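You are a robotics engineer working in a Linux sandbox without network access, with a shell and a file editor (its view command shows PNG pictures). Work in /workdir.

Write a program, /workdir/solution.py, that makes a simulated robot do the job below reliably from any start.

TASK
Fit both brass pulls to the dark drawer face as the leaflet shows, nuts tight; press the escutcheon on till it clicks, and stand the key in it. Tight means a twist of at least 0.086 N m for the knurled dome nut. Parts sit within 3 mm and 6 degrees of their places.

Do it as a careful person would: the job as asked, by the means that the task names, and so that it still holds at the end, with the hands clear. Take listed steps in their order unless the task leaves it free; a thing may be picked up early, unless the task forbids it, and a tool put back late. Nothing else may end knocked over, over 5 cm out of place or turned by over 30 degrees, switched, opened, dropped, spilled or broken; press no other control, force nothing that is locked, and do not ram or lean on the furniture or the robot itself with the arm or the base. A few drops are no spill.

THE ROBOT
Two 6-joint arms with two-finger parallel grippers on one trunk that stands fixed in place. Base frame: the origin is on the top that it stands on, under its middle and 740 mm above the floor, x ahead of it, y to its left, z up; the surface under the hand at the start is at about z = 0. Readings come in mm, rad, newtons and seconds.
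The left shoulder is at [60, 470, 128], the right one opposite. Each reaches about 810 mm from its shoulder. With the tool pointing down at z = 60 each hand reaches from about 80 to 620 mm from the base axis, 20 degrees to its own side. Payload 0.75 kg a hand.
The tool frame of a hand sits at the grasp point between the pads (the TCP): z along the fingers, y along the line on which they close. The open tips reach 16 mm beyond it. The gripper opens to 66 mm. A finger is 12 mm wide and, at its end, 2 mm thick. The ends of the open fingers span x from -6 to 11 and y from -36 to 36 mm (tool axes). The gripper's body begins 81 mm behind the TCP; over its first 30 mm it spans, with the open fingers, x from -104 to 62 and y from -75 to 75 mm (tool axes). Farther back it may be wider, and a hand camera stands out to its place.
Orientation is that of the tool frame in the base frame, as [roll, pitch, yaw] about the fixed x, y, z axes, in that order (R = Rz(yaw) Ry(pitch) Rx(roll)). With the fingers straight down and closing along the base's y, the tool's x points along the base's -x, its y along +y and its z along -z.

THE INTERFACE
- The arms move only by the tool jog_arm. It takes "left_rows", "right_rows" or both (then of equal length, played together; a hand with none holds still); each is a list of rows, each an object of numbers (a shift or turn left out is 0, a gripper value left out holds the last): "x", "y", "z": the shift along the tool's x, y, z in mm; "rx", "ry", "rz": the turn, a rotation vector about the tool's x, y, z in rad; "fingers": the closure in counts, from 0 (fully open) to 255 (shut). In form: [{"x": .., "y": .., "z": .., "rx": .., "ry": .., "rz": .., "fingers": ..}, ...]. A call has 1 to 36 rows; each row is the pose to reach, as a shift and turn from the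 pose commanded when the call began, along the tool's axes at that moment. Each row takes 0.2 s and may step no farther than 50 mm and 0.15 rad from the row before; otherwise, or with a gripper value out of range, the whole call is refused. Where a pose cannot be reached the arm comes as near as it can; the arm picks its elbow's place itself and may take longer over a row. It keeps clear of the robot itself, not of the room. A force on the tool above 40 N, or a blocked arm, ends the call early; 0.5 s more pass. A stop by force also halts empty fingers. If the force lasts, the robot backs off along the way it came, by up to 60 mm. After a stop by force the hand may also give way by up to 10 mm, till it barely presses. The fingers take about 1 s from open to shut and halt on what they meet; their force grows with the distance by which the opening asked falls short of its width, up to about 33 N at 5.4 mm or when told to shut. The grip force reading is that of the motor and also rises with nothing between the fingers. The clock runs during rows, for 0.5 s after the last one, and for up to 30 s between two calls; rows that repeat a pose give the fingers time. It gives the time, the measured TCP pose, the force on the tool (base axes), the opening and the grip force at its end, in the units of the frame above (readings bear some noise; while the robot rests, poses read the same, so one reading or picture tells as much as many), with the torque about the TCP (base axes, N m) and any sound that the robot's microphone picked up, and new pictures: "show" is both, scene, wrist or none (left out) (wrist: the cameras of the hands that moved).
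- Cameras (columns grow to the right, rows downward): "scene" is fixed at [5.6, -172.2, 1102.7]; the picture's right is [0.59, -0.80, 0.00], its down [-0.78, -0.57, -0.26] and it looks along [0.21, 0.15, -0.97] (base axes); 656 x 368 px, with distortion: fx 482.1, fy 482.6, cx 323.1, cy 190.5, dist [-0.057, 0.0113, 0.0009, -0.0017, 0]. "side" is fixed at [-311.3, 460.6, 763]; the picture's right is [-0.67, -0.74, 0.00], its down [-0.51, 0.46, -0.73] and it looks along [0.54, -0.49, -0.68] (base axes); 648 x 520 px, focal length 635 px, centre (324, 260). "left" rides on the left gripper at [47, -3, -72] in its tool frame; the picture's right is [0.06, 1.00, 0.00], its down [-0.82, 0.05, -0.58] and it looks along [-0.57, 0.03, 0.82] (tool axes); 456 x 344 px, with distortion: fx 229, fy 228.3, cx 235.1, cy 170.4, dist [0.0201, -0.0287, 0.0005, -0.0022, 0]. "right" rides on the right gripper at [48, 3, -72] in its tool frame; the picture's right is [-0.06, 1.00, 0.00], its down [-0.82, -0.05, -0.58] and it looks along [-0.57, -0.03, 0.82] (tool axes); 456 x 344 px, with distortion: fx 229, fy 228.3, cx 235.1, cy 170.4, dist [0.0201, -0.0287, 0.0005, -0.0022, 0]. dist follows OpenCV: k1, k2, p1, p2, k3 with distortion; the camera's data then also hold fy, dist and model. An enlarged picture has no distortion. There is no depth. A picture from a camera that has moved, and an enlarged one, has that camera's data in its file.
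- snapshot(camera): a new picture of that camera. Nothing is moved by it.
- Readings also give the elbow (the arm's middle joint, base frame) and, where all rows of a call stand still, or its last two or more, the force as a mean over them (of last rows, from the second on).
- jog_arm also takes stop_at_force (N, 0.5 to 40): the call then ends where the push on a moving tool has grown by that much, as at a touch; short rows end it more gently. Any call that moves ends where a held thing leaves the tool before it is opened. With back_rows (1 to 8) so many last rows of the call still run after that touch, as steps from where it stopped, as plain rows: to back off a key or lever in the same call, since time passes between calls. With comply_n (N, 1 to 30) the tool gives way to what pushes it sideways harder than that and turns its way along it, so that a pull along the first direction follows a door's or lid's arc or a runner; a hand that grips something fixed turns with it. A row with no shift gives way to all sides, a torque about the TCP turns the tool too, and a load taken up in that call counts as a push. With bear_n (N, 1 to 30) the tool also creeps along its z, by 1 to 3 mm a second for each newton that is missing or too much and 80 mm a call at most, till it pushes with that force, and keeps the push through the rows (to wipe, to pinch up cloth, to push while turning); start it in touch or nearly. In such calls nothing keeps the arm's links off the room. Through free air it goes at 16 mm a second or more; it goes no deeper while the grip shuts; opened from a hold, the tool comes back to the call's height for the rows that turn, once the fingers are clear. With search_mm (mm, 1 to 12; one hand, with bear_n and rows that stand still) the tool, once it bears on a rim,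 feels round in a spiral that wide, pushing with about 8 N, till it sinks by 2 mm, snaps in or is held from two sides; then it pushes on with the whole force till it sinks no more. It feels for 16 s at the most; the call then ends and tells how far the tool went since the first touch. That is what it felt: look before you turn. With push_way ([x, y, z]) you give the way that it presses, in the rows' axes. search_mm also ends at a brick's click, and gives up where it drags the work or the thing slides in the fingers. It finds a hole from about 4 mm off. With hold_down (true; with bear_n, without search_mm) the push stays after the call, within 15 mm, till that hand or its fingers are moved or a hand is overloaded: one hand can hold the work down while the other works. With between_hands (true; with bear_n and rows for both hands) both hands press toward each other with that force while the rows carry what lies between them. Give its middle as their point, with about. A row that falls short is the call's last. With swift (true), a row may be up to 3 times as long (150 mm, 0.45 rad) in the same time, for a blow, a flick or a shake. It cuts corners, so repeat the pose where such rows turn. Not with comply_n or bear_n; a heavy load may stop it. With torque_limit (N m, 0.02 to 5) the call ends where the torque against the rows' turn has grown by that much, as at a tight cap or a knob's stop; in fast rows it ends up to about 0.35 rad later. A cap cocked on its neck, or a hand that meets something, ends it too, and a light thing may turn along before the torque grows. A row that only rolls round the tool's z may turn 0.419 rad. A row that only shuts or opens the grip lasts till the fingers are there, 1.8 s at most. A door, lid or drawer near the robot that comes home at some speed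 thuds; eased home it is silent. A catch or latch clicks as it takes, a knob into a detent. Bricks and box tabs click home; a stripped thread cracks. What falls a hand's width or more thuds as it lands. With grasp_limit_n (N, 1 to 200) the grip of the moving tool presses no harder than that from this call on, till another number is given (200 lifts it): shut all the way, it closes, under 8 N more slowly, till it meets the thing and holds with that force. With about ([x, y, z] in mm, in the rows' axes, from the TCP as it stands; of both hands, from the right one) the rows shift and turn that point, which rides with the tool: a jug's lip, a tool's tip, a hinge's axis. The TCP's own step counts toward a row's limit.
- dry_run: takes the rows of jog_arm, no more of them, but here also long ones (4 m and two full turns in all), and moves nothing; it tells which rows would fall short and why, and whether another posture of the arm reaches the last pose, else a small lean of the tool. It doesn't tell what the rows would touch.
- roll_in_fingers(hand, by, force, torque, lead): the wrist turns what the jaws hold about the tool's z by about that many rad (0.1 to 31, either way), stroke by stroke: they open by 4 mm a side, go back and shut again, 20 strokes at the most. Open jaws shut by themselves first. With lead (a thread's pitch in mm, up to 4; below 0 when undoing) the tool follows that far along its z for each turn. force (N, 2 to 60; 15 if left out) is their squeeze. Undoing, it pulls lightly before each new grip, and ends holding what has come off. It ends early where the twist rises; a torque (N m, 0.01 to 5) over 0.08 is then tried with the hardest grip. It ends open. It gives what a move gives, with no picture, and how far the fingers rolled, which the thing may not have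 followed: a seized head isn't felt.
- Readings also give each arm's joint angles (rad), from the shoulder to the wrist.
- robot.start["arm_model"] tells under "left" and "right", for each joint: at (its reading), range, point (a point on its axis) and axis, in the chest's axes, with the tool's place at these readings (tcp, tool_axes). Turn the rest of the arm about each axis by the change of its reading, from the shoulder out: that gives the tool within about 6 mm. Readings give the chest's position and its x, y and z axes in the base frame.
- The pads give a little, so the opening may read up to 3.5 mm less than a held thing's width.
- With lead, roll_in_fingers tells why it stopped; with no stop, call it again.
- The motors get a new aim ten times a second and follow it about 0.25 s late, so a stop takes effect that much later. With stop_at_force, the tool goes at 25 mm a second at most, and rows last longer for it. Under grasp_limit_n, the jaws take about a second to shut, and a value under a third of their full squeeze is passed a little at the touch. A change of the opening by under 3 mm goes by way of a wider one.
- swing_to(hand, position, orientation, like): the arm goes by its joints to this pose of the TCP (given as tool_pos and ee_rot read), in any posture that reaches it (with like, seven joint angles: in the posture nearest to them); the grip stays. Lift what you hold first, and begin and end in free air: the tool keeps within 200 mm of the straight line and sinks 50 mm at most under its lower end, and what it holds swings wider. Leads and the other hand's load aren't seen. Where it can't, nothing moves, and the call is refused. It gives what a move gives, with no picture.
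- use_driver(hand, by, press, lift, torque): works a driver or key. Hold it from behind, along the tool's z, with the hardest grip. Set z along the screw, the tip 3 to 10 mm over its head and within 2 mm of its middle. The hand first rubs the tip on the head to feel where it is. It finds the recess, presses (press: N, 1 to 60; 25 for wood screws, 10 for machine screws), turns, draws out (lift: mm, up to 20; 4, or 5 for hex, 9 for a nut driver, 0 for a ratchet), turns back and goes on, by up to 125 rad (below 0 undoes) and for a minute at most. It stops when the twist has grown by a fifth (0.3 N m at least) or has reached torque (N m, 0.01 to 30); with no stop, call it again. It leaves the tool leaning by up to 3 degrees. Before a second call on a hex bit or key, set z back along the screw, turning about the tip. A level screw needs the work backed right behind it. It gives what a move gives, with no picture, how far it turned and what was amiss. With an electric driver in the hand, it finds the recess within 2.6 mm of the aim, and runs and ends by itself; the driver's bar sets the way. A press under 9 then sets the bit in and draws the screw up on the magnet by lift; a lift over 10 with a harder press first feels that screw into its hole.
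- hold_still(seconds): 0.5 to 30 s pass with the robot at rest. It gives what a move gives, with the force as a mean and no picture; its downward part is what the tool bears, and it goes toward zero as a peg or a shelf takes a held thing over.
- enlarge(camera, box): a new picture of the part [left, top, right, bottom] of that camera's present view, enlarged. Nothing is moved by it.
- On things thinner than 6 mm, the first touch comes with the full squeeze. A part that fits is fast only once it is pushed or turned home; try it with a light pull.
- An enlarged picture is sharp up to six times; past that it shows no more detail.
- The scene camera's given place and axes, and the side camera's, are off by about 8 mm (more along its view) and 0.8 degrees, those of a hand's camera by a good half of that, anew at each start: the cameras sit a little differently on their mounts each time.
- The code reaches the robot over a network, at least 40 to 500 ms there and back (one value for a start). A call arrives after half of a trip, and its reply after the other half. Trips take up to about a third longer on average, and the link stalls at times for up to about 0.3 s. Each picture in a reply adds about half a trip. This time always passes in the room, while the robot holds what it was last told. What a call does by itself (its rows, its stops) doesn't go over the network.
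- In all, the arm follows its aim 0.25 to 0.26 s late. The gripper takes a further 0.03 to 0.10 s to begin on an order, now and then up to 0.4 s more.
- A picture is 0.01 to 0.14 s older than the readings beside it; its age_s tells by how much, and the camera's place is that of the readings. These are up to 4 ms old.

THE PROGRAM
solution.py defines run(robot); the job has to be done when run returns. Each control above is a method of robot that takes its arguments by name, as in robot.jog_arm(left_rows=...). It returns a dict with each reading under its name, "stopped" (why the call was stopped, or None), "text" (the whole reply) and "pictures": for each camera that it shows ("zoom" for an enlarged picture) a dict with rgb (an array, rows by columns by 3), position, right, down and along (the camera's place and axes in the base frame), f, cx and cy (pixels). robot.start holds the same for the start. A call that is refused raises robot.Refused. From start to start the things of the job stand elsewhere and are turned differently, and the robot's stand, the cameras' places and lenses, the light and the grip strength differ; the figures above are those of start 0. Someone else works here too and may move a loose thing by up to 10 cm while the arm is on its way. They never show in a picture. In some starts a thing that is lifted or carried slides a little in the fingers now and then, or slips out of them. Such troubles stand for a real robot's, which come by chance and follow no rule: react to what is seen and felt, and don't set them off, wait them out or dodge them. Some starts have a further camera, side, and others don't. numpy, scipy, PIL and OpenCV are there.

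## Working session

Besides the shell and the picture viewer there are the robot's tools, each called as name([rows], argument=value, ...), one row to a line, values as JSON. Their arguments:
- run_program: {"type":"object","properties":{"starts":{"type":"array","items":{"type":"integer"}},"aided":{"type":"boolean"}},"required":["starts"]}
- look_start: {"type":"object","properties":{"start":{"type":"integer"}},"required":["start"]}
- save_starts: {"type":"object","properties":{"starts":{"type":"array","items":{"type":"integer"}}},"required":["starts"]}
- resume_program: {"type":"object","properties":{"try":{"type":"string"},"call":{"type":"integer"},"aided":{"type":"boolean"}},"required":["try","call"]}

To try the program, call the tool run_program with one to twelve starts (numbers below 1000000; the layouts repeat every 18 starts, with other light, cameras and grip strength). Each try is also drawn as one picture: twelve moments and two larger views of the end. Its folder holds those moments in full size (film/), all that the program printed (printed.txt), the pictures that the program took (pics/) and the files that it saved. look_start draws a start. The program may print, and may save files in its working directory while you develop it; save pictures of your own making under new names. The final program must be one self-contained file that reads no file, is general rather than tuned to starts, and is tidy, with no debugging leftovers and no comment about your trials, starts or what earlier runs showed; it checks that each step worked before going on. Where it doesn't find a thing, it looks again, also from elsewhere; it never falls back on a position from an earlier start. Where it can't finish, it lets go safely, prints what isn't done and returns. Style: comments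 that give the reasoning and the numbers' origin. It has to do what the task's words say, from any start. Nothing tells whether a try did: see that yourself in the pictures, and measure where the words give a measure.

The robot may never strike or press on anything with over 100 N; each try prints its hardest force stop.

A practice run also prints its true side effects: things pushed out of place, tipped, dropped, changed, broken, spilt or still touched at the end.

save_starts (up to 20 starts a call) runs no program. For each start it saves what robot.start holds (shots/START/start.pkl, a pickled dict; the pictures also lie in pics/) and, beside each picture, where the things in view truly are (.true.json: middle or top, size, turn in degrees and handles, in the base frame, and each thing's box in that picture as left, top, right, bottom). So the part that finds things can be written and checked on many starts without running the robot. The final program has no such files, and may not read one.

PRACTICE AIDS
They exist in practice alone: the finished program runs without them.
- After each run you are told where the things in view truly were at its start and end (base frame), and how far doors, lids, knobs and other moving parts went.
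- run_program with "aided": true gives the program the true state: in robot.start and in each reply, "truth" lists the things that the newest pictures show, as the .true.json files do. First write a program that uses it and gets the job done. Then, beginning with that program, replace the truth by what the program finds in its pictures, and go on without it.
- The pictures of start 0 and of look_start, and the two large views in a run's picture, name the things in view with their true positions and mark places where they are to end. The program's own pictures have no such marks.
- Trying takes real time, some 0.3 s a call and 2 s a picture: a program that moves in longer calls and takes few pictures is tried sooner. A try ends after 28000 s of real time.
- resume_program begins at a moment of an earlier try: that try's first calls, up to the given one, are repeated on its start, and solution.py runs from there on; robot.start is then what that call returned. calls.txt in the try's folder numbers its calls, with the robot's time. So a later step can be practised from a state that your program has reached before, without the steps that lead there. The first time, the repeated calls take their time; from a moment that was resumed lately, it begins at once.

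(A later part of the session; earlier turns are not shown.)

run_program(starts=[90,91,92,93,94,96,100,102,103,105,106])

```text
start 90: the program ran to its end; ended at 2069 s after 1644 calls; force stops 2, the hardest at 50 N; side effects: none; picture: runs/029_start90/film.png
truly, at the start (base frame, mm): brass backplate middle [264.0, 273.0, 22.0], turned -91.0 degrees; brass bail middle [182.0, 193.0, 3.0], turned 118.0 degrees; brass backplate middle [344.0, 230.0, 22.0], turned -106.0 degrees; brass bail middle [193.0, 348.0, 3.0], turned 79.0 degrees; brass pivot collar middle [232.0, -111.0, 6.0], turned 123.0 degrees; brass pivot collar middle [338.0, -319.0, 15.0], turned -172.0 degrees; brass pivot collar middle [433.0, -373.0, 6.0], turned 175.0 degrees; brass pivot collar middle [321.0, -469.0, 15.0], turned -122.0 degrees; steel drawer key middle [363.0, -456.0, 41.0], turned -90.0 degrees; knurled dome nut middle [379.0, -87.0, 7.0], turned -153.0 degrees; knurled dome nut middle [181.0, -108.0, 7.0], turned -96.0 degrees; knurled dome nut middle [119.0, -166.0, 7.0], turned 129.0 degrees; knurled dome nut middle [197.0, -527.0, 7.0], turned -42.0 degrees; brass escutcheon middle [289.0, -384.0, 10.0], turned -112.0 degrees; brasses leaflet middle [553.0, -115.0, 133.0], turned -87.0 degrees; work gloves middle [598.0, 349.0, 13.0], turned -70.0 degrees
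truly, at the end (base frame, mm): brass backplate middle [322.0, -205.0, 39.0], turned -90.0 degrees; brass bail middle [300.0, -205.0, 40.0], turned -90.0 degrees; brass backplate middle [322.0, 5.0, 39.0], turned -90.0 degrees; brass bail middle [300.0, 4.0, 40.0], turned 90.0 degrees; brass pivot collar middle [319.0, 43.0, 44.0], turned -38.0 degrees; brass pivot collar middle [319.0, -34.0, 44.0], turned 159.0 degrees; brass pivot collar middle [319.0, -167.0, 44.0], turned -65.0 degrees; brass pivot collar middle [318.0, -243.0, 44.0], turned 62.0 degrees; steel drawer key middle [326.0, -99.0, 48.0], turned -91.0 degrees; knurled dome nut middle [319.0, 43.0, 58.0], turned -28.0 degrees; knurled dome nut middle [319.0, -33.0, 58.0], turned -90.0 degrees; knurled dome nut middle [319.0, -167.0, 58.0], turned -108.0 degrees; knurled dome nut middle [319.0, -243.0, 58.0], turned 146.0 degrees; brass escutcheon middle [328.0, -100.0, 37.0], turned -90.0 degrees; work gloves middle [598.0, 349.0, 13.0], turned -70.0 degrees; magnifying glass middle [630.0, -560.0, 9.0], turned -115.0 degrees
Trying again, as the left arm stopped: stopped in row 4 (left hand): the held thing left the tool; the commanded pose is now the measured one.
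Trying again, as the fingers shut to 0.0 mm, which is not a backplate.
Trying again, as the fingers shut to 10.6 mm, which is not a backplate.
Trying again, as the fingers land on something beside the bail.
Trying again, as the fingers land on something beside the bail.
Trying again, as the fingers land on something beside the bail.
Trying again, as the fingers shut to 0.0 mm, which is not a bail.
Trying again, as the fingers shut to 0.1 mm, which is not a bail.
Trying again, as the fingers shut to 0.0 mm, which is not a bail.
Trying again, as the left arm stopped: stopped in row 1 (left hand): the force on the tool passed its limit at 50 N (the readings are from after the stop); the commanded pose is now the measured one.
Trying again, as the left arm stopped: stopped in row 1 (left hand): the force on the tool passed its limit at 48 N (the readings are from after the stop); the commanded pose is now the measured one.
Trying again, as the fingers shut to 0.0 mm, which is not a bail.

start 91: the program ran to its end; ended at 1646 s after 1065 calls; force stops 0; side effects: none; picture: runs/029_start91/film.png
truly, at the start (base frame, mm): brass backplate middle [277.0, 423.0, 22.0], turned -89.0 degrees; brass bail middle [369.0, 302.0, 11.0], turned 160.0 degrees; brass backplate middle [371.0, 422.0, 22.0], turned -94.0 degrees; brass bail middle [183.0, 288.0, 3.0], turned -179.0 degrees; brass pivot collar middle [408.0, 133.0, 6.0], turned 157.0 degrees; brass pivot collar middle [139.0, 42.0, 6.0], turned 154.0 degrees; brass pivot collar middle [72.0, -275.0, 6.0], turned -138.0 degrees; steel drawer key middle [363.0, -256.0, 41.0], turned -90.0 degrees; knurled dome nut middle [207.0, 132.0, 7.0], turned -111.0 degrees; knurled dome nut middle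 [336.0, -221.0, 16.0], turned 121.0 degrees; knurled dome nut middle [242.0, 160.0, 7.0], turned 17.0 degrees; knurled dome nut middle [277.0, -242.0, 16.0], turned 47.0 degrees; brass escutcheon middle [356.0, -161.0, 20.0], turned -96.0 degrees; brasses leaflet middle [569.0, 110.0, 133.0], turned -93.0 degrees
truly, at the end (base frame, mm): brass backplate middle [321.0, -5.0, 39.0], turned -90.0 degrees; brass bail middle [300.0, 205.0, 40.0], turned -90.0 degrees; brass backplate middle [321.0, 205.0, 39.0], turned -90.0 degrees; brass bail middle [299.0, -5.0, 40.0], turned -90.0 degrees; brass pivot collar middle [320.0, 243.0, 44.0], turned -96.0 degrees; brass pivot collar middle [319.0, 167.0, 44.0], turned -165.0 degrees; brass pivot collar middle [320.0, 33.0, 44.0], turned 109.0 degrees; brass pivot collar middle [320.0, -43.0, 44.0], turned -54.0 degrees; steel drawer key middle [327.0, 101.0, 48.0], turned -90.0 degrees; knurled dome nut middle [319.0, 243.0, 58.0], turned 20.0 degrees; knurled dome nut middle [319.0, 33.0, 58.0], turned -88.0 degrees; knurled dome nut middle [319.0, 167.0, 58.0], turned 99.0 degrees; knurled dome nut middle [319.0, -43.0, 58.0], turned 163.0 degrees; brass escutcheon middle [329.0, 100.0, 37.0], turned -90.0 degrees; work gloves middle [598.0, 549.0, 13.0], turned -70.0 degrees; magnifying glass middle [630.0, -360.0, 9.0], turned -115.0 degrees
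Trying again, as the collar has shifted in the fingers.

start 92: the program ran to its end; ended at 1907 s after 1090 calls; force stops 0; side effects: none; picture: runs/029_start92/film.png
truly, at the start (base frame, mm): brass backplate middle [233.0, 416.0, 22.0], turned -80.0 degrees; brass bail middle [125.0, 94.0, 3.0], turned 9.0 degrees; brass backplate middle [307.0, 435.0, 22.0], turned -90.0 degrees; brass bail middle [347.0, 310.0, 12.0], turned 52.0 degrees; brass pivot collar middle [419.0, -211.0, 6.0], turned 101.0 degrees; brass pivot collar middle [335.0, -129.0, 6.0], turned 9.0 degrees; brass pivot collar middle [75.0, -294.0, 6.0], turned -102.0 degrees; brass pivot collar middle [130.0, -46.0, 6.0], turned -76.0 degrees; steel drawer key middle [313.0, -306.0, 41.0], turned -90.0 degrees; knurled dome nut middle [126.0, -175.0, 7.0], turned 151.0 degrees; knurled dome nut middle [248.0, -196.0, 16.0], turned -83.0 degrees; knurled dome nut middle [335.0, -389.0, 7.0], turned -23.0 degrees; knurled dome nut middle [193.0, 45.0, 7.0], turned 168.0 degrees; brass escutcheon middle [311.0, -214.0, 20.0], turned -87.0 degrees; brasses leaflet middle [473.0, 32.0, 133.0], turned -86.0 degrees; work gloves middle [548.0, 499.0, 13.0], turned -70.0 degrees
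truly, at the end (base frame, mm): brass backplate middle [271.0, -54.0, 39.0], turned -90.0 degrees; brass bail middle [250.0, -55.0, 40.0], turned -90.0 degrees; brass backplate middle [271.0, 155.0, 39.0], turned -90.0 degrees; brass bail middle [249.0, 154.0, 40.0], turned -90.0 degrees; brass pivot collar middle [269.0, -94.0, 44.0], turned 81.0 degrees; brass pivot collar middle [269.0, 117.0, 44.0], turned -83.0 degrees; brass pivot collar middle [269.0, -17.0, 44.0], turned 116.0 degrees; brass pivot collar middle [269.0, 192.0, 44.0], turned -9.0 degrees; steel drawer key middle [276.0, 50.0, 48.0], turned -90.0 degrees; knurled dome nut middle [269.0, 117.0, 58.0], turned 165.0 degrees; knurled dome nut middle [269.0, -17.0, 58.0], turned -88.0 degrees; knurled dome nut middle [269.0, -93.0, 58.0], turned -12.0 degrees; knurled dome nut middle [269.0, 193.0, 58.0], turned -128.0 degrees; brass escutcheon middle [278.0, 50.0, 37.0], turned -90.0 degrees; work gloves middle [548.0, 499.0, 13.0], turned -70.0 degrees; magnifying glass middle [580.0, -410.0, 9.0], turned -115.0 degrees
Trying again, as the right arm stopped: stopped in row 4 (right hand): the held thing left the tool; the commanded pose is now the measured one.

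start 93: the program ran to its end; ended at 1753 s after 1066 calls; force stops 0; side effects: none; picture: runs/029_start93/film.png
truly, at the start (base frame, mm): brass backplate middle [285.0, 384.0, 21.0], turned -94.0 degrees; brass bail middle [172.0, 221.0, 3.0], turned -171.0 degrees; brass backplate middle [357.0, 385.0, 22.0], turned -90.0 degrees; brass bail middle [437.0, 331.0, 9.0], turned 83.0 degrees; brass pivot collar middle [293.0, -256.0, 15.0], turned 135.0 degrees; brass pivot collar middle [176.0, -355.0, 6.0], turned -133.0 degrees; brass pivot collar middle [209.0, -219.0, 8.0], turned -97.0 degrees; brass pivot collar middle [204.0, -381.0, 8.0], turned 94.0 degrees; steel drawer key middle [363.0, -356.0, 41.0], turned -90.0 degrees; knurled dome nut middle [491.0, -426.0, 7.0], turned -85.0 degrees; knurled dome nut middle [396.0, -41.0, 7.0], turned 86.0 degrees; knurled dome nut middle [117.0, -53.0, 7.0], turned -169.0 degrees; knurled dome nut middle [195.0, -170.0, 7.0], turned 71.0 degrees; brass escutcheon middle [364.0, -283.0, 19.0], turned -83.0 degrees; brasses leaflet middle [556.0, -53.0, 133.0], turned -91.0 degrees
truly, at the end (base frame, mm): brass backplate middle [322.0, -104.0, 39.0], turned -90.0 degrees; brass bail middle [300.0, -105.0, 40.0], turned -90.0 degrees; brass backplate middle [320.0, 106.0, 39.0], turned -90.0 degrees; brass bail middle [298.0, 106.0, 40.0], turned -90.0 degrees; brass pivot collar middle [319.0, -67.0, 44.0], turned 123.0 degrees; brass pivot collar middle [318.0, -143.0, 44.0], turned -108.0 degrees; brass pivot collar middle [319.0, 144.0, 44.0], turned 89.0 degrees; brass pivot collar middle [318.0, 67.0, 44.0], turned -110.0 degrees; steel drawer key middle [326.0, -1.0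, 48.0], turned -90.0 degrees; knurled dome nut middle [319.0, -143.0, 58.0], turned 73.0 degrees; knurled dome nut middle [319.0, 143.0, 58.0], turned 95.0 degrees; knurled dome nut middle [319.0, 67.0, 58.0], turned 6.0 degrees; knurled dome nut middle [319.0, -67.0, 58.0], turned -8.0 degrees; brass escutcheon middle [328.0, 0.0, 37.0], turned -91.0 degrees; work gloves middle [598.0, 449.0, 13.0], turned -70.0 degrees; magnifying glass middle [630.0, -460.0, 9.0], turned -115.0 degrees
Trying again, as the left arm stopped: stopped in row 31 (left hand): the held thing left the tool; the commanded pose is now the measured one.

start 94: the program ran to its end; ended at 1540 s after 911 calls; force stops 0; side effects: none; picture: runs/029_start94/film.png
truly, at the start (base frame, mm): brass backplate middle [272.0, 385.0, 22.0], turned -90.0 degrees; brass bail middle [353.0, 222.0, 18.0], turned 126.0 degrees; brass backplate middle [347.0, 365.0, 22.0], turned -83.0 degrees; brass bail middle [176.0, 335.0, 3.0], turned -17.0 degrees; brass pivot collar middle [141.0, -58.0, 6.0], turned 47.0 degrees; brass pivot collar middle [178.0, -342.0, 6.0], turned 42.0 degrees; brass pivot collar middle [91.0, -92.0, 6.0], turned -157.0 degrees; brass pivot collar middle [184.0, -260.0, 6.0], turned 39.0 degrees; steel drawer key middle [363.0, -356.0, 41.0], turned -90.0 degrees; knurled dome nut middle [384.0, 77.0, 7.0], turned 140.0 degrees; knurled dome nut middle [475.0, -216.0, 7.0], turned 20.0 degrees; knurled dome nut middle [294.0, -351.0, 16.0], turned -23.0 degrees; knurled dome nut middle [110.0, -271.0, 7.0], turned -1.0 degrees; brass escutcheon middle [311.0, -265.0, 10.0], turned -94.0 degrees; brasses leaflet middle [535.0, 40.0, 133.0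], turned -97.0 degrees
truly, at the end (base frame, mm): brass backplate middle [321.0, 105.0, 39.0], turned -90.0 degrees; brass bail middle [298.0, -106.0, 40.0], turned -90.0 degrees; brass backplate middle [320.0, -105.0, 39.0], turned -90.0 degrees; brass bail middle [299.0, 105.0, 40.0], turned -90.0 degrees; brass pivot collar middle [319.0, 143.0, 44.0], turned 87.0 degrees; brass pivot collar middle [319.0, -143.0, 44.0], turned 27.0 degrees; brass pivot collar middle [319.0, 67.0, 44.0], turned -154.0 degrees; brass pivot collar middle [319.0, -67.0, 44.0], turned 33.0 degrees; steel drawer key middle [326.0, 0.0, 48.0], turned -90.0 degrees; knurled dome nut middle [319.0, 143.0, 58.0], turned 37.0 degrees; knurled dome nut middle [319.0, 67.0, 58.0], turned 179.0 degrees; knurled dome nut middle [319.0, -143.0, 58.0], turned 99.0 degrees; knurled dome nut middle [319.0, -67.0, 58.0], turned 92.0 degrees; brass escutcheon middle [328.0, 0.0, 37.0], turned -91.0 degrees; work gloves middle [598.0, 449.0, 13.0], turned -70.0 degrees; magnifying glass middle [630.0, -460.0, 9.0], turned -115.0 degrees

start 96: the program ran to its end; ended at 1747 s after 1065 calls; force stops 0; side effects: none; picture: runs/029_start96/film.png
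truly, at the start (base frame, mm): brass backplate middle [275.0, 436.0, 22.0], turned -95.0 degrees; brass bail middle [361.0, 308.0, 22.0], turned 23.0 degrees; brass backplate middle [357.0, 435.0, 22.0], turned -90.0 degrees; brass bail middle [188.0, 298.0, 3.0], turned -104.0 degrees; brass pivot collar middle [163.0, -267.0, 6.0], turned 21.0 degrees; brass pivot collar middle [479.0, -243.0, 6.0], turned -33.0 degrees; brass pivot collar middle [208.0, -98.0, 6.0], turned -67.0 degrees; brass pivot collar middle [435.0, -323.0, 6.0], turned 17.0 degrees; steel drawer key middle [363.0, -306.0, 41.0], turned -90.0 degrees; knurled dome nut middle [258.0, -216.0, 16.0], turned -56.0 degrees; knurled dome nut middle [122.0, -146.0, 7.0], turned -180.0 degrees; knurled dome nut middle [195.0, -210.0, 7.0], turned -2.0 degrees; knurled dome nut middle [208.0, -171.0, 7.0], turned -100.0 degrees; brass escutcheon middle [309.0, -231.0, 10.0], turned -71.0 degrees; brasses leaflet middle [504.0, 27.0, 133.0], turned -91.0 degrees
truly, at the end (base frame, mm): brass backplate middle [321.0, -55.0, 39.0], turned -90.0 degrees; brass bail middle [299.0, 154.0, 40.0], turned -89.0 degrees; brass backplate middle [321.0, 155.0, 39.0], turned -90.0 degrees; brass bail middle [299.0, -55.0, 40.0], turned -91.0 degrees; brass pivot collar middle [319.0, -17.0, 44.0], turned 20.0 degrees; brass pivot collar middle [318.0, 193.0, 44.0], turned 124.0 degrees; brass pivot collar middle [320.0, 117.0, 44.0], turned -77.0 degrees; brass pivot collar middle [319.0, -94.0, 44.0], turned 77.0 degrees; steel drawer key middle [325.0, 50.0, 48.0], turned -90.0 degrees; knurled dome nut middle [319.0, -93.0, 58.0], turned 69.0 degrees; knurled dome nut middle [319.0, 193.0, 58.0],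 turned -124.0 degrees; knurled dome nut middle [319.0, -17.0, 58.0], turned 95.0 degrees; knurled dome nut middle [319.0, 117.0, 58.0], turned -77.0 degrees; brass escutcheon middle [329.0, 50.0, 37.0], turned -91.0 degrees; work gloves middle [598.0, 499.0, 13.0], turned -70.0 degrees; magnifying glass middle [630.0, -410.0, 9.0], turned -115.0 degrees
Trying again, as the collar is not where it was seen.

start 100: the program ran to its end; ended at 1745 s after 984 calls; force stops 0; side effects: none; picture: runs/029_start100/film.png
truly, at the start (base frame, mm): brass backplate middle [269.0, 370.0, 22.0], turned -91.0 degrees; brass bail middle [179.0, 64.0, 3.0], turned 169.0 degrees; brass backplate middle [354.0, 371.0, 22.0], turned -83.0 degrees; brass bail middle [182.0, 300.0, 3.0], turned 129.0 degrees; brass pivot collar middle [401.0, -268.0, 15.0], turned -77.0 degrees; brass pivot collar middle [232.0, -3.0, 6.0], turned 178.0 degrees; brass pivot collar middle [431.0, -185.0, 6.0], turned -69.0 degrees; brass pivot collar middle [72.0, -205.0, 6.0], turned 0.0 degrees; steel drawer key middle [363.0, -356.0, 41.0], turned -90.0 degrees; knurled dome nut middle [124.0, -292.0, 7.0], turned 80.0 degrees; knurled dome nut middle [132.0, -19.0, 7.0], turned -41.0 degrees; knurled dome nut middle [381.0, -32.0, 7.0], turned 122.0 degrees; knurled dome nut middle [354.0, -463.0, 7.0], turned 69.0 degrees; brass escutcheon middle [296.0, -280.0, 10.0], turned -125.0 degrees; brasses leaflet middle [579.0, 60.0, 133.0], turned -91.0 degrees
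truly, at the end (base frame, mm): brass backplate middle [320.0, -104.0, 39.0], turned -90.0 degrees; brass bail middle [299.0, -105.0, 40.0], turned -89.0 degrees; brass backplate middle [322.0, 105.0, 39.0], turned -90.0 degrees; brass bail middle [300.0, 104.0, 40.0], turned -90.0 degrees; brass pivot collar middle [319.0, -142.0, 44.0], turned -19.0 degrees; brass pivot collar middle [319.0, 143.0, 44.0], turned 126.0 degrees; brass pivot collar middle [319.0, 67.0, 44.0], turned 8.0 degrees; brass pivot collar middle [320.0, -67.0, 44.0], turned 5.0 degrees; steel drawer key middle [326.0, 0.0, 48.0], turned -90.0 degrees; knurled dome nut middle [319.0, -67.0, 58.0], turned -145.0 degrees; knurled dome nut middle [319.0, 143.0, 58.0], turned 132.0 degrees; knurled dome nut middle [319.0, 67.0, 58.0], turned 7.0 degrees; knurled dome nut middle [319.0, -143.0, 58.0], turned -114.0 degrees; brass escutcheon middle [328.0, 0.0, 37.0], turned -90.0 degrees; work gloves middle [598.0, 449.0, 13.0], turned -70.0 degrees; magnifying glass middle [630.0, -460.0, 9.0], turned -115.0 degrees
Trying again, as the collar has shifted in the fingers.
Trying again, as the right arm stopped: stopped in row 10 (right hand): the held thing left the tool; the commanded pose is now the measured one.

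start 102: the program ran to its end; ended at 1808 s after 1025 calls; force stops 0; side effects: none; picture: runs/029_start102/film.png
truly, at the start (base frame, mm): brass backplate middle [286.0, 468.0, 21.0], turned -92.0 degrees; brass bail middle [210.0, 180.0, 3.0], turned -80.0 degrees; brass backplate middle [367.0, 467.0, 22.0], turned -95.0 degrees; brass bail middle [226.0, 344.0, 15.0], turned -36.0 degrees; brass pivot collar middle [213.0, 7.0, 6.0], turned -173.0 degrees; brass pivot collar middle [98.0, -208.0, 6.0], turned -42.0 degrees; brass pivot collar middle [162.0, -350.0, 6.0], turned 28.0 degrees; steel drawer key middle [363.0, -256.0, 41.0], turned -90.0 degrees; knurled dome nut middle [409.0, 64.0, 7.0], turned -60.0 degrees; knurled dome nut middle [277.0, -98.0, 7.0], turned -114.0 degrees; knurled dome nut middle [75.0, -58.0, 7.0], turned -86.0 degrees; knurled dome nut middle [399.0, 21.0, 7.0], turned 98.0 degrees; brass escutcheon middle [358.0, -208.0, 10.0], turned -92.0 degrees; brasses leaflet middle [557.0, 113.0, 133.0], turned -84.0 degrees
truly, at the end (base frame, mm): brass backplate middle [322.0, -5.0, 39.0], turned -90.0 degrees; brass bail middle [299.0, -5.0, 40.0], turned -90.0 degrees; brass backplate middle [321.0, 205.0, 39.0], turned -90.0 degrees; brass bail middle [299.0, 205.0, 40.0], turned -90.0 degrees; brass pivot collar middle [320.0, 243.0, 44.0], turned -125.0 degrees; brass pivot collar middle [319.0, 167.0, 44.0], turned -73.0 degrees; brass pivot collar middle [319.0, -43.0, 44.0], turned -156.0 degrees; brass pivot collar middle [319.0, 33.0, 44.0], turned 104.0 degrees; steel drawer key middle [328.0, 101.0, 48.0], turned -90.0 degrees; knurled dome nut middle [319.0, 33.0, 58.0],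 turned -174.0 degrees; knurled dome nut middle [319.0, -43.0, 58.0], turned 170.0 degrees; knurled dome nut middle [319.0, 167.0, 58.0], turned -10.0 degrees; knurled dome nut middle [319.0, 243.0, 58.0], turned -28.0 degrees; brass escutcheon middle [328.0, 100.0, 37.0], turned -91.0 degrees; work gloves middle [598.0, 549.0, 13.0], turned -70.0 degrees; magnifying glass middle [630.0, -360.0, 9.0], turned -115.0 degrees

start 103: the program ran to its end; ended at 1845 s after 1158 calls; force stops 0; side effects: none; picture: runs/029_start103/film.png
truly, at the start (base frame, mm): brass backplate middle [286.0, 371.0, 21.0], turned -92.0 degrees; brass bail middle [370.0, 244.0, 12.0], turned 131.0 degrees; brass backplate middle [379.0, 371.0, 19.0], turned -89.0 degrees; brass bail middle [198.0, 389.0, 3.0], turned -90.0 degrees; brass pivot collar middle [427.0, -16.0, 6.0], turned -89.0 degrees; brass pivot collar middle [432.0, -64.0, 6.0], turned 130.0 degrees; brass pivot collar middle [212.0, -221.0, 8.0], turned 90.0 degrees; brass pivot collar middle [137.0, -180.0, 6.0], turned 55.0 degrees; steel drawer key middle [363.0, -356.0, 41.0], turned -90.0 degrees; knurled dome nut middle [189.0, -280.0, 7.0], turned -83.0 degrees; knurled dome nut middle [274.0, -380.0, 16.0], turned 0.0 degrees; knurled dome nut middle [101.0, -334.0, 7.0], turned -173.0 degrees; knurled dome nut middle [228.0, -37.0, 7.0], turned 68.0 degrees; brass escutcheon middle [304.0, -319.0, 10.0], turned -82.0 degrees; brasses leaflet middle [583.0, -89.0, 133.0], turned -85.0 degrees; work gloves middle [598.0, 449.0, 13.0], turned -70.0 degrees
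truly, at the end (base frame, mm): brass backplate middle [320.0, 104.0, 39.0], turned -90.0 degrees; brass bail middle [299.0, -106.0, 40.0], turned -90.0 degrees; brass backplate middle [321.0, -105.0, 39.0], turned -90.0 degrees; brass bail middle [298.0, 106.0, 40.0], turned -91.0 degrees; brass pivot collar middle [319.0, 143.0, 44.0], turned -75.0 degrees; brass pivot collar middle [319.0, -68.0, 44.0], turned 6.0 degrees; brass pivot collar middle [319.0, 67.0, 44.0], turned -2.0 degrees; brass pivot collar middle [319.0, -143.0, 44.0], turned 45.0 degrees; steel drawer key middle [326.0, 0.0, 48.0], turned -91.0 degrees; knurled dome nut middle [319.0, -67.0, 58.0], turned 25.0 degrees; knurled dome nut middle [319.0, -143.0, 58.0], turned -150.0 degrees; knurled dome nut middle [319.0, 67.0, 58.0], turned 83.0 degrees; knurled dome nut middle [319.0, 143.0, 58.0], turned -14.0 degrees; brass escutcheon middle [328.0, 0.0, 37.0], turned -90.0 degrees; work gloves middle [598.0, 449.0, 13.0], turned -70.0 degrees; magnifying glass middle [630.0, -460.0, 9.0], turned -115.0 degrees
Trying again, as the fingers shut to 0.0 mm, which is not a backplate.
Trying again, as the backplate is not where it was seen.
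Trying again, as the fingers land on something beside the bail.
Trying again, as the collar is not where it was seen.

start 105: the program ran to its end; ended at 2191 s after 1201 calls; force stops 0; side effects: none; picture: runs/029_start105/film.png
truly, at the start (base frame, mm): brass backplate middle [272.0, 435.0, 22.0], turned -90.0 degrees; brass bail middle [166.0, 53.0, 3.0], turned -26.0 degrees; brass backplate middle [349.0, 412.0, 22.0], turned -81.0 degrees; brass bail middle [183.0, 306.0, 3.0], turned 20.0 degrees; brass pivot collar middle [241.0, -24.0, 6.0], turned -160.0 degrees; brass pivot collar middle [457.0, -231.0, 6.0], turned -180.0 degrees; brass pivot collar middle [431.0, -277.0, 6.0], turned 114.0 degrees; brass pivot collar middle [150.0, -130.0, 6.0], turned 59.0 degrees; steel drawer key middle [363.0, -306.0, 41.0], turned -90.0 degrees; knurled dome nut middle [391.0, 126.0, 7.0], turned -16.0 degrees; knurled dome nut middle [322.0, -399.0, 7.0], turned -151.0 degrees; knurled dome nut middle [296.0, -140.0, 7.0], turned -173.0 degrees; knurled dome nut middle [228.0, -92.0, 7.0], turned -1.0 degrees; brass escutcheon middle [279.0, -231.0, 14.0], turned -120.0 degrees; brasses leaflet middle [549.0, 42.0, 133.0], turned -100.0 degrees
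truly, at the end (base frame, mm): brass backplate middle [320.0, 155.0, 39.0], turned -90.0 degrees; brass bail middle [299.0, -55.0, 40.0], turned -90.0 degrees; brass backplate middle [321.0, -56.0, 39.0], turned -89.0 degrees; brass bail middle [299.0, 155.0, 40.0], turned -90.0 degrees; brass pivot collar middle [319.0, 193.0, 44.0], turned 155.0 degrees; brass pivot collar middle [319.0, -17.0, 44.0], turned 81.0 degrees; brass pivot collar middle [319.0, -93.0, 44.0], turned -149.0 degrees; brass pivot collar middle [319.0, 117.0, 44.0], turned 42.0 degrees; steel drawer key middle [326.0, 50.0, 48.0], turned -90.0 degrees; knurled dome nut middle [319.0, 117.0, 58.0], turned -127.0 degrees; knurled dome nut middle [319.0, -93.0, 58.0], turned 30.0 degrees; knurled dome nut middle [319.0, 193.0, 58.0], turned -25.0 degrees; knurled dome nut middle [319.0, -17.0, 58.0], turned 148.0 degrees; brass escutcheon middle [328.0, 50.0, 37.0], turned -91.0 degrees; work gloves middle [598.0, 499.0, 13.0], turned -70.0 degrees; magnifying glass middle [630.0, -410.0, 9.0], turned -115.0 degrees
Trying again, as the nut does not go on.
Trying again, as the nut does not go on.

start 106: the program ran to its end; ended at 1975 s after 1172 calls; force stops 0; side effects: none; picture: runs/029_start106/film.png
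truly, at the start (base frame, mm): brass backplate middle [222.0, 485.0, 22.0], turned -90.0 degrees; brass bail middle [354.0, 346.0, 16.0], turned -155.0 degrees; brass backplate middle [321.0, 482.0, 21.0], turned -97.0 degrees; brass bail middle [137.0, 310.0, 3.0], turned 100.0 degrees; brass pivot collar middle [313.0, -377.0, 6.0], turned -100.0 degrees; brass pivot collar middle [148.0, 58.0, 6.0], turned 179.0 degrees; brass pivot collar middle [271.0, -331.0, 6.0], turned 68.0 degrees; brass pivot collar middle [112.0, -206.0, 6.0], turned -139.0 degrees; steel drawer key middle [313.0, -256.0, 41.0], turned -90.0 degrees; knurled dome nut middle [93.0, 64.0, 7.0], turned 149.0 degrees; knurled dome nut middle [167.0, 16.0, 7.0], turned 44.0 degrees; knurled dome nut middle [143.0, -158.0, 7.0], turned -7.0 degrees; knurled dome nut middle [389.0, -27.0, 7.0], turned 69.0 degrees; brass escutcheon middle [247.0, -168.0, 10.0], turned -75.0 degrees; brasses leaflet middle [532.0, 151.0, 133.0], turned -89.0 degrees; work gloves middle [548.0, 549.0, 13.0], turned -70.0 degrees
truly, at the end (base frame, mm): brass backplate middle [271.0, 204.0, 39.0], turned -89.0 degrees; brass bail middle [250.0, 204.0, 40.0], turned -89.0 degrees; brass backplate middle [271.0, -4.0, 39.0], turned -90.0 degrees; brass bail middle [249.0, -6.0, 40.0], turned -89.0 degrees; brass pivot collar middle [269.0, -43.0, 44.0], turned -65.0 degrees; brass pivot collar middle [270.0, 243.0, 44.0], turned 153.0 degrees; brass pivot collar middle [269.0, 166.0, 44.0], turned 56.0 degrees; brass pivot collar middle [269.0, 33.0, 44.0], turned -136.0 degrees; steel drawer key middle [275.0, 100.0, 48.0], turned -91.0 degrees; knurled dome nut middle [269.0, 33.0, 58.0], turned 139.0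 degrees; knurled dome nut middle [269.0, 167.0, 58.0], turned -180.0 degrees; knurled dome nut middle [269.0, -43.0, 58.0], turned 119.0 degrees; knurled dome nut middle [269.0, 243.0, 58.0], turned 111.0 degrees; brass escutcheon middle [279.0, 100.0, 37.0], turned -91.0 degrees; work gloves middle [548.0, 549.0, 13.0], turned -70.0 degrees; magnifying glass middle [580.0, -360.0, 9.0], turned -115.0 degrees
Trying again, as the backplate is not where it was seen.
Trying again, as the fingers land on something beside the backplate.
Trying again, as the backplate is not where it was seen.
Trying again, as the fingers land on something beside the bail.
Trying again, as the bail is not where it was seen.
```

```bash
cd /workdir; grep -E "PICK|PUT|TROUBLE|DONE|MOUNT|ways|!!|stock|identify" runs/029_start90/log.txt | awk -F'[][ ]' '$2<=900' | cut -c1-170 | head -120
```

```text
[101 142]  identify ['key'] [ 372. -453.   55.] -> 0.87 key [ 372.  -449.5   11.7] y91 t2
[101 142] stock b236,-106/19 b332,-464/21 b185,-104/14 b178,195/69 b441,-366/19 b261,278/107 b344,-311/22 b122,-165/15 b208,-523/15 b184,351/70 b382,-81/18 b342,230/106 b
[106 148]  identify ['bac', 'bai', 'esc'] [ 297. -380.   10.] -> 0.93 escutcheon [ 295.4 -379.3   10. ] y-111 t1
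[112 156]  identify ['bac', 'bai', 'esc'] [185. 354.  10.] -> 0.96 bail [170.5 355.5   2. ] y80 t3
[117 162]  identify ['bac', 'bai', 'esc'] [262. 273.  10.] -> 0.93 backplate [260.  277.1  19.6] y-90 t1
[117 162]  PICK backplate left [260.  277.1  19.6] y-90 t1 tool t1 q5 0.8
[131 182]  MOUNT backplate left [320.8  10.3  36. ]
[134 186]    !! ['stopped in row 4 (left hand): the held thing left the tool; the commanded pose is now the measured one']
[134 186] TROUBLE the left arm stopped: stopped in row 4 (left hand): the held thing left the tool; the commanded pose is now the measured one
[178 244]  identify ['key'] [ 374. -450.   55.] -> 0.86 key [ 372.8 -450.    10.8] y92 t1
[178 244] stock b236,-107/18 b332,-464/22 b185,-105/15 b178,194/70 b207,-523/15 b267,42/103 b441,-366/19 b123,-165/15 b184,351/69 b344,-310/23 b340,230/107 b296,-379/49 b
[183 249]  identify ['bac', 'bai', 'esc'] [ 298. -379.   10.] -> 0.94 escutcheon [ 295.4 -379.2   10.4] y-111 t1
[189 259]  identify ['bac', 'bai', 'esc'] [184. 355.  10.] -> 0.98 bail [170.4 355.5   3.2] y80 t2
[194 264]  identify ['bac', 'bai', 'esc'] [344. 234.  10.] -> 0.90 backplate [340.8 236.2  19.4] y-105 t1
[194 264]  PICK backplate left [340.8 236.2  19.4] y-105 t1 tool t1 q5 1.1
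[205 282]  MOUNT backplate left [320.8  10.3  36. ]
[228 316] DONE backplate t=316
[233 321]  identify ['bac', 'bai', 'esc'] [178. 196.  10.] -> 0.95 bail [164.  186.4   2.4] y119 t3
[238 326]  identify ['bac', 'bai', 'esc'] [273.  43.  42.] -> 0.94 backplate [268.4  42.5  36.1] y-89 t0
[238 326]  PICK backplate right [268.4  42.5  36.1] y-89 t0 tool t0 q5 -0.4
[249 346] TROUBLE the fingers shut to 0.0 mm, which is not a backplate
[258 359]  identify ['bac', 'bai', 'esc'] [273.  44.  42.] -> 0.96 backplate [272.3  43.1  36. ] y-89 t1
[258 359]   ways square_grips 0 best 99.0
[258 359]   ways tipped_grips 11 best 2.0
[258 359]  PICK backplate left [272.3  43.1  36. ] y-89 t1 tool t1 q5 0.4
[269 376] TROUBLE the fingers shut to 10.6 mm, which is not a backplate
[278 384]  identify ['bac', 'bai', 'esc'] [270.  43.  42.] -> 0.95 backplate [271.5  42.2  35.7] y-78 t0
[278 384]   ways square_grips 0 best 99.0
[278 384]   ways tipped_grips 10 best 3.1
[278 384]  PICK backplate left [271.5  42.2  35.7] y-78 t0 tool t0 q5 0.3
[290 402]  PUT backplate left [175.6 -23.7   7.2] y-31 t1 tool t-0
[296 413]  PICK backplate right [175.1 -23.5   0. ] y-31 t0 tool t-0 q5 1.9
[305 432]  MOUNT backplate right [ 324.  -199.7   36. ]
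[323 457] DONE backplate t=457
[323 457]   ways square_grips 0 best 99.0
[381 457]   ways tipped_grips 40 best 2.5
[381 457]  PICK bail left [170.4 355.5   3.2] y80 t2 tool t12 q5 -0.5
[391 482] TROUBLE the fingers land on something beside the bail
[400 492]  identify ['bac', 'bai', 'esc'] [182. 355.  10.] -> 0.97 bail [169.5 358.    2.9] y79 t3
[402 492]  PICK bail left [169.5 358.    2.9] y79 t3 tool t3 q5 1.0
[414 510] TROUBLE the fingers land on something beside the bail
[423 522]  identify ['bac', 'bai', 'esc'] [183. 357.  10.] -> 0.98 bail [169.4 358.    3.6] y79 t2
[423 522]   ways square_grips 0 best 99.0
[486 522]   ways tipped_grips 45 best 2.1
[486 522]  PICK bail left [169.4 358.    3.6] y79 t2 tool t15 q5 0.6
[495 544] TROUBLE the fingers land on something beside the bail
[504 556]  identify ['bac', 'bai', 'esc'] [182. 355.  10.] -> 0.98 bail [169.4 358.8   3.1] y78 t3
[504 556]   ways square_grips 0 best 99.0
[564 556]   ways tipped_grips 44 best 2.4
[564 556]  PICK bail left [169.4 358.8   3.1] y78 t3 tool t12 q5 -0.4
[577 581] TROUBLE the fingers shut to 0.0 mm, which is not a bail
[586 591]  identify ['bac', 'bai', 'esc'] [182. 357.  10.] -> 0.98 bail [169.1 360.    3.2] y78 t3
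[586 591]   ways square_grips 0 best 99.0
[646 591]   ways tipped_grips 43 best 2.5
[646 591]  PICK bail left [169.1 360.    3.2] y78 t3 tool t12 q5 -0.2
[660 616] TROUBLE the fingers shut to 0.1 mm, which is not a bail
[669 625]  identify ['bac', 'bai', 'esc'] [180. 362.  10.] -> 0.97 bail [166.1 365.1   3.5] y71 t2
[671 625]  PICK bail left [166.1 365.1   3.5] y71 t2 tool t2 q5 -2.0
[683 649] TROUBLE the fingers shut to 0.0 mm, which is not a bail
[692 661]  identify ['bac', 'bai', 'esc'] [170. 365.  10.] -> 0.96 bail [156.  368.6   2.3] y70 t4
[694 661]   ways square_grips 0 best 99.0
[759 661]   ways tipped_grips 40 best 3.7
[759 661]  PICK bail left [156.  368.6   2.3] y70 t4 tool t4 q5 1.0
[775 692]    !! ['stops so far: 1, the hardest at 50 N', 'stopped in row 1 (left hand): the force on the tool passed its limit at 50 N (the readings are from after the st
[775 692] TROUBLE the left arm stopped: stopped in row 1 (left hand): the force on the tool passed its limit at 50 N (the readings are from after the stop); the commanded
[784 703]  identify ['bac', 'bai', 'esc'] [157. 365.  10.] -> 0.97 bail [144.2 368.    2.2] y78 t3
[786 703]   ways square_grips 0 best 99.0
[828 703]   ways tipped_grips 25 best 3.1
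[828 703]  PICK bail left [144.2 368.    2.2] y78 t3 tool t3 q5 0.8
[838 722]    !! ['stops so far: 2, the hardest at 50 N', 'stopped in row 1 (left hand): the force on the tool passed its limit at 48 N (the readings are from after the st
[838 722] TROUBLE the left arm stopped: stopped in row 1 (left hand): the force on the tool passed its limit at 48 N (the readings are from after the stop); the commanded
[847 732]  identify ['bac', 'bai', 'esc'] [146. 364.  10.] -> 0.96 bail [132.3 364.2   2.3] y88 t4
[847 732]   ways square_grips 0 best 99.0
[875 732]   ways tipped_grips 20 best 2.5
[875 732]  PICK bail left [132.3 364.2   2.3] y88 t4 tool t29 q5 0.2
[886 755] TROUBLE the fingers shut to 0.0 mm, which is not a bail
[895 764]  identify ['bac', 'bai', 'esc'] [152. 346.  10.] -> 0.96 bail [140.6 334.5   2.6] y135 t3
[896 764]   ways square_grips 1 best 3.1
[896 764]  PICK bail left [140.6 334.5   2.6] y135 t3 tool t3 q5 -0.1
```

View /workdir/runs/029_start90/film.png

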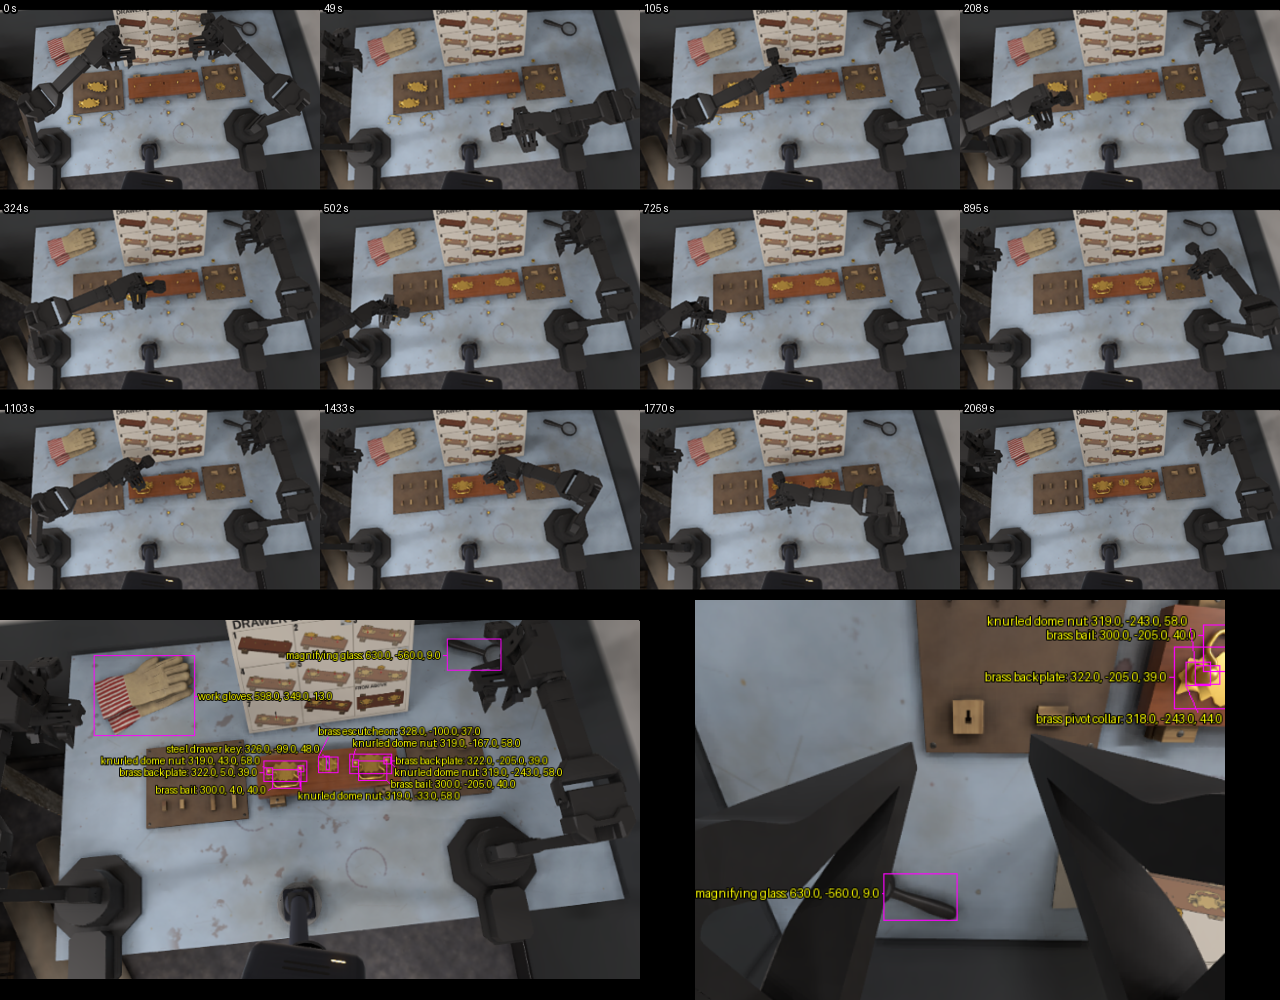

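```bash
cd /workdir && awk -F'[][ ]' '$2>=381 && $2<=915' runs/029_start90/log.txt | grep -E "PICK|settle|sink|TROUBLE|held|shut|fit pick" | cut -c1-110 | head -100
```

```text
[381 457]  PICK bail left [170.4 355.5   3.2] y80 t2 tool t12 q5 -0.5
[386 474]    fit pick bail [170.5 355.5   2.9] y80 t2 0.97
[387 476]    settle in 0 [ 6.2 -6.  13.7]
[388 478]    sink 3.4 [ 4.8 -4.8 10.1] [-4  2 -1]
[389 479]    sink 3.4 [ 3.8 -3.4  5.9] [-3  3  1]
[390 480]    sink 3.4 [ 4.5 -3.2  3.8] [-1  2  8]
[391 482]    sink 3.4 [ 4.9 -3.6  3.3] [-2  3 18]
[391 482] TROUBLE the fingers land on something beside the bail
[402 492]  PICK bail left [169.5 358.    2.9] y79 t3 tool t3 q5 1.0
[406 498]    fit pick bail [169.7 358.1   2.7] y78 t3 0.96
[411 506]    settle in 4 [ 7.2 -6.2 14.4]
[412 508]    sink 3.1 [ 5.6 -5.3 11.4] [0 1 0]
[413 509]    sink 3.1 [ 4.3 -3.8  7.8] [-2  1  1]
[414 510]    sink 3.1 [ 4.2 -3.6  7.3] [-3  4 11]
[414 510] TROUBLE the fingers land on something beside the bail
[486 522]  PICK bail left [169.4 358.    3.6] y79 t2 tool t15 q5 0.6
[490 536]    fit pick bail [169.8 358.    3.1] y79 t2 0.95
[492 540]    settle in 1 [ 4.9 -6.9 15. ]
[493 541]    sink 3.2 [ 4.1 -5.8 10.3] [0 2 1]
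[494 543]    sink 3.2 [ 2.6 -3.7  6.5] [-1  2  1]
[495 544]    sink 3.2 [ 2.8 -3.3  5.4] [-3  3 12]
[495 544] TROUBLE the fingers land on something beside the bail
[564 556]  PICK bail left [169.4 358.8   3.1] y78 t3 tool t12 q5 -0.4
[568 568]    fit pick bail [169.6 358.6   2.8] y78 t2 0.96
[571 573]    settle in 2 [ 5.9 -5.  12. ]
[572 575]    sink 3.2 [ 5.6 -4.2  7.8] [0 1 2]
[573 576]    sink 3.2 [ 4.1 -3.1  4.1] [-2  2  3]
[574 577]    sink 3.2 [ 5.1 -3.5  3.6] [ 0  2 14]
[575 579]    shut 0.0
[577 581] TROUBLE the fingers shut to 0.0 mm, which is not a bail
[646 591]  PICK bail left [169.1 360.    3.2] y78 t3 tool t12 q5 -0.2
[650 602]    fit pick bail [169.6 360.1   2.9] y78 t3 0.95
[653 607]    settle in 2 [ 9.7 -3.8 14.5]
[654 608]    sink 3.0 [ 7.9 -2.8  9.7] [-4  2  0]
[655 610]    sink 3.0 [ 5.8 -1.5  5. ] [-2  1  1]
[656 611]    sink 3.0 [ 5.3 -1.6  3.7] [-2  0  8]
[657 613]    sink 3.0 [ 6.5 -1.7  3.2] [-2  2 18]
[658 614]    shut 0.1
[660 616] TROUBLE the fingers shut to 0.1 mm, which is not a bail
[671 625]  PICK bail left [166.1 365.1   3.5] y71 t2 tool t2 q5 -2.0
[675 633]    fit pick bail [166.5 364.9   3. ] y71 t2 0.97
[677 637]    settle in 1 [ 7.6 -5.8 14.5]
[678 638]    sink 3.0 [ 6.5 -4.8 10.8] [-3  0  1]
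[679 640]    sink 3.0 [ 4.8 -3.2  7.3] [-2  3  6]
[680 641]    sink 3.0 [ 5.3 -3.4  7.2] [-8  5 20]
[681 642]    shut 0.0
[683 649] TROUBLE the fingers shut to 0.0 mm, which is not a bail
[759 661]  PICK bail left [156.  368.6   2.3] y70 t4 tool t4 q5 1.0
[763 674]    fit pick bail [156.2 369.    2.1] y70 t4 0.98
[769 684]    settle in 5 [ 5.7 -7.1 13.6]
[770 685]    sink 3.0 [ 3.8 -4.6  9.4] [-1  3  1]
[771 687]    sink 3.0 [ 2.3 -3.   5.6] [-2  2  1]
[772 688]    sink 3.0 [ 1.1 -1.9  1.5] [-1  1  2]
[773 690]    sink 3.0 [ 0.4 -0.5 -0.2] [-3  5 12]
[774 691]    sink 2.3 [ 0.6 -0.7 -0.3] [-6  8 24]
[775 692] TROUBLE the left arm stopped: stopped in row 1 (left hand): the force on the tool passed its limit a
[828 703]  PICK bail left [144.2 368.    2.2] y78 t3 tool t3 q5 0.8
[832 713]    fit pick bail [144.2 367.9   2.2] y78 t3 0.97
[833 716]    settle in 0 [ 5.8 -7.1 12.9]
[834 717]    sink 3.0 [ 4.5 -5.   8.6] [0 3 1]
[835 718]    sink 3.0 [ 2.2 -3.4  3.7] [-2  2  0]
[836 720]    sink 3.0 [ 0.5 -1.3  0.2] [-2  2  4]
[837 721]    sink 2.6 [ 0.7 -1.4 -0. ] [-5  5 19]
[838 722] TROUBLE the left arm stopped: stopped in row 1 (left hand): the force on the tool passed its limit a
[875 732]  PICK bail left [132.3 364.2   2.3] y88 t4 tool t29 q5 0.2
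[879 741]    fit pick bail [132.5 364.    2.1] y88 t4 0.97
[880 743]    settle in 0 [ 4.2 -8.8 12.7]
[881 745]    sink 3.0 [ 3.4 -6.8  8.6] [-1  3  1]
[882 746]    sink 3.0 [ 2.5 -4.7  4.5] [0 1 3]
[883 748]    sink 3.0 [ 2.6 -4.1  3.9] [-1  0 14]
[884 749]    shut 0.0
[886 755] TROUBLE the fingers shut to 0.0 mm, which is not a bail
[896 764]  PICK bail left [140.6 334.5   2.6] y135 t3 tool t3 q5 -0.1
[900 770]    fit pick bail [140.7 334.5   2.6] y135 t3 0.94
[902 774]    settle in 1 [ 6.4 -7.5 13. ]
[903 775]    sink 3.0 [ 5.7 -5.6  8.8] [-2  1  1]
[904 777]    sink 3.0 [ 4.2 -3.4  6.2] [-1  0  0]
[905 778]    sink 3.0 [ 2.4 -1.6  3.2] [0 2 1]
[906 779]    sink 3.0 [ 1.3 -0.5  0.3] [1 1 2]
[907 781]    sink 2.6 [ 0.2  0.7 -0.6] [0 2 7]
[908 782]    shut 7.2
[909 783]   held [  2.6 -38.   12.1] y-0 t180 gap 7.2 22.8
[914 796]    settle in 2 [ 0.6 -0.   2.9]
[915 797]    sink 9.9 [ 0.6 -0.3 -3.4] [0 1 7]
```

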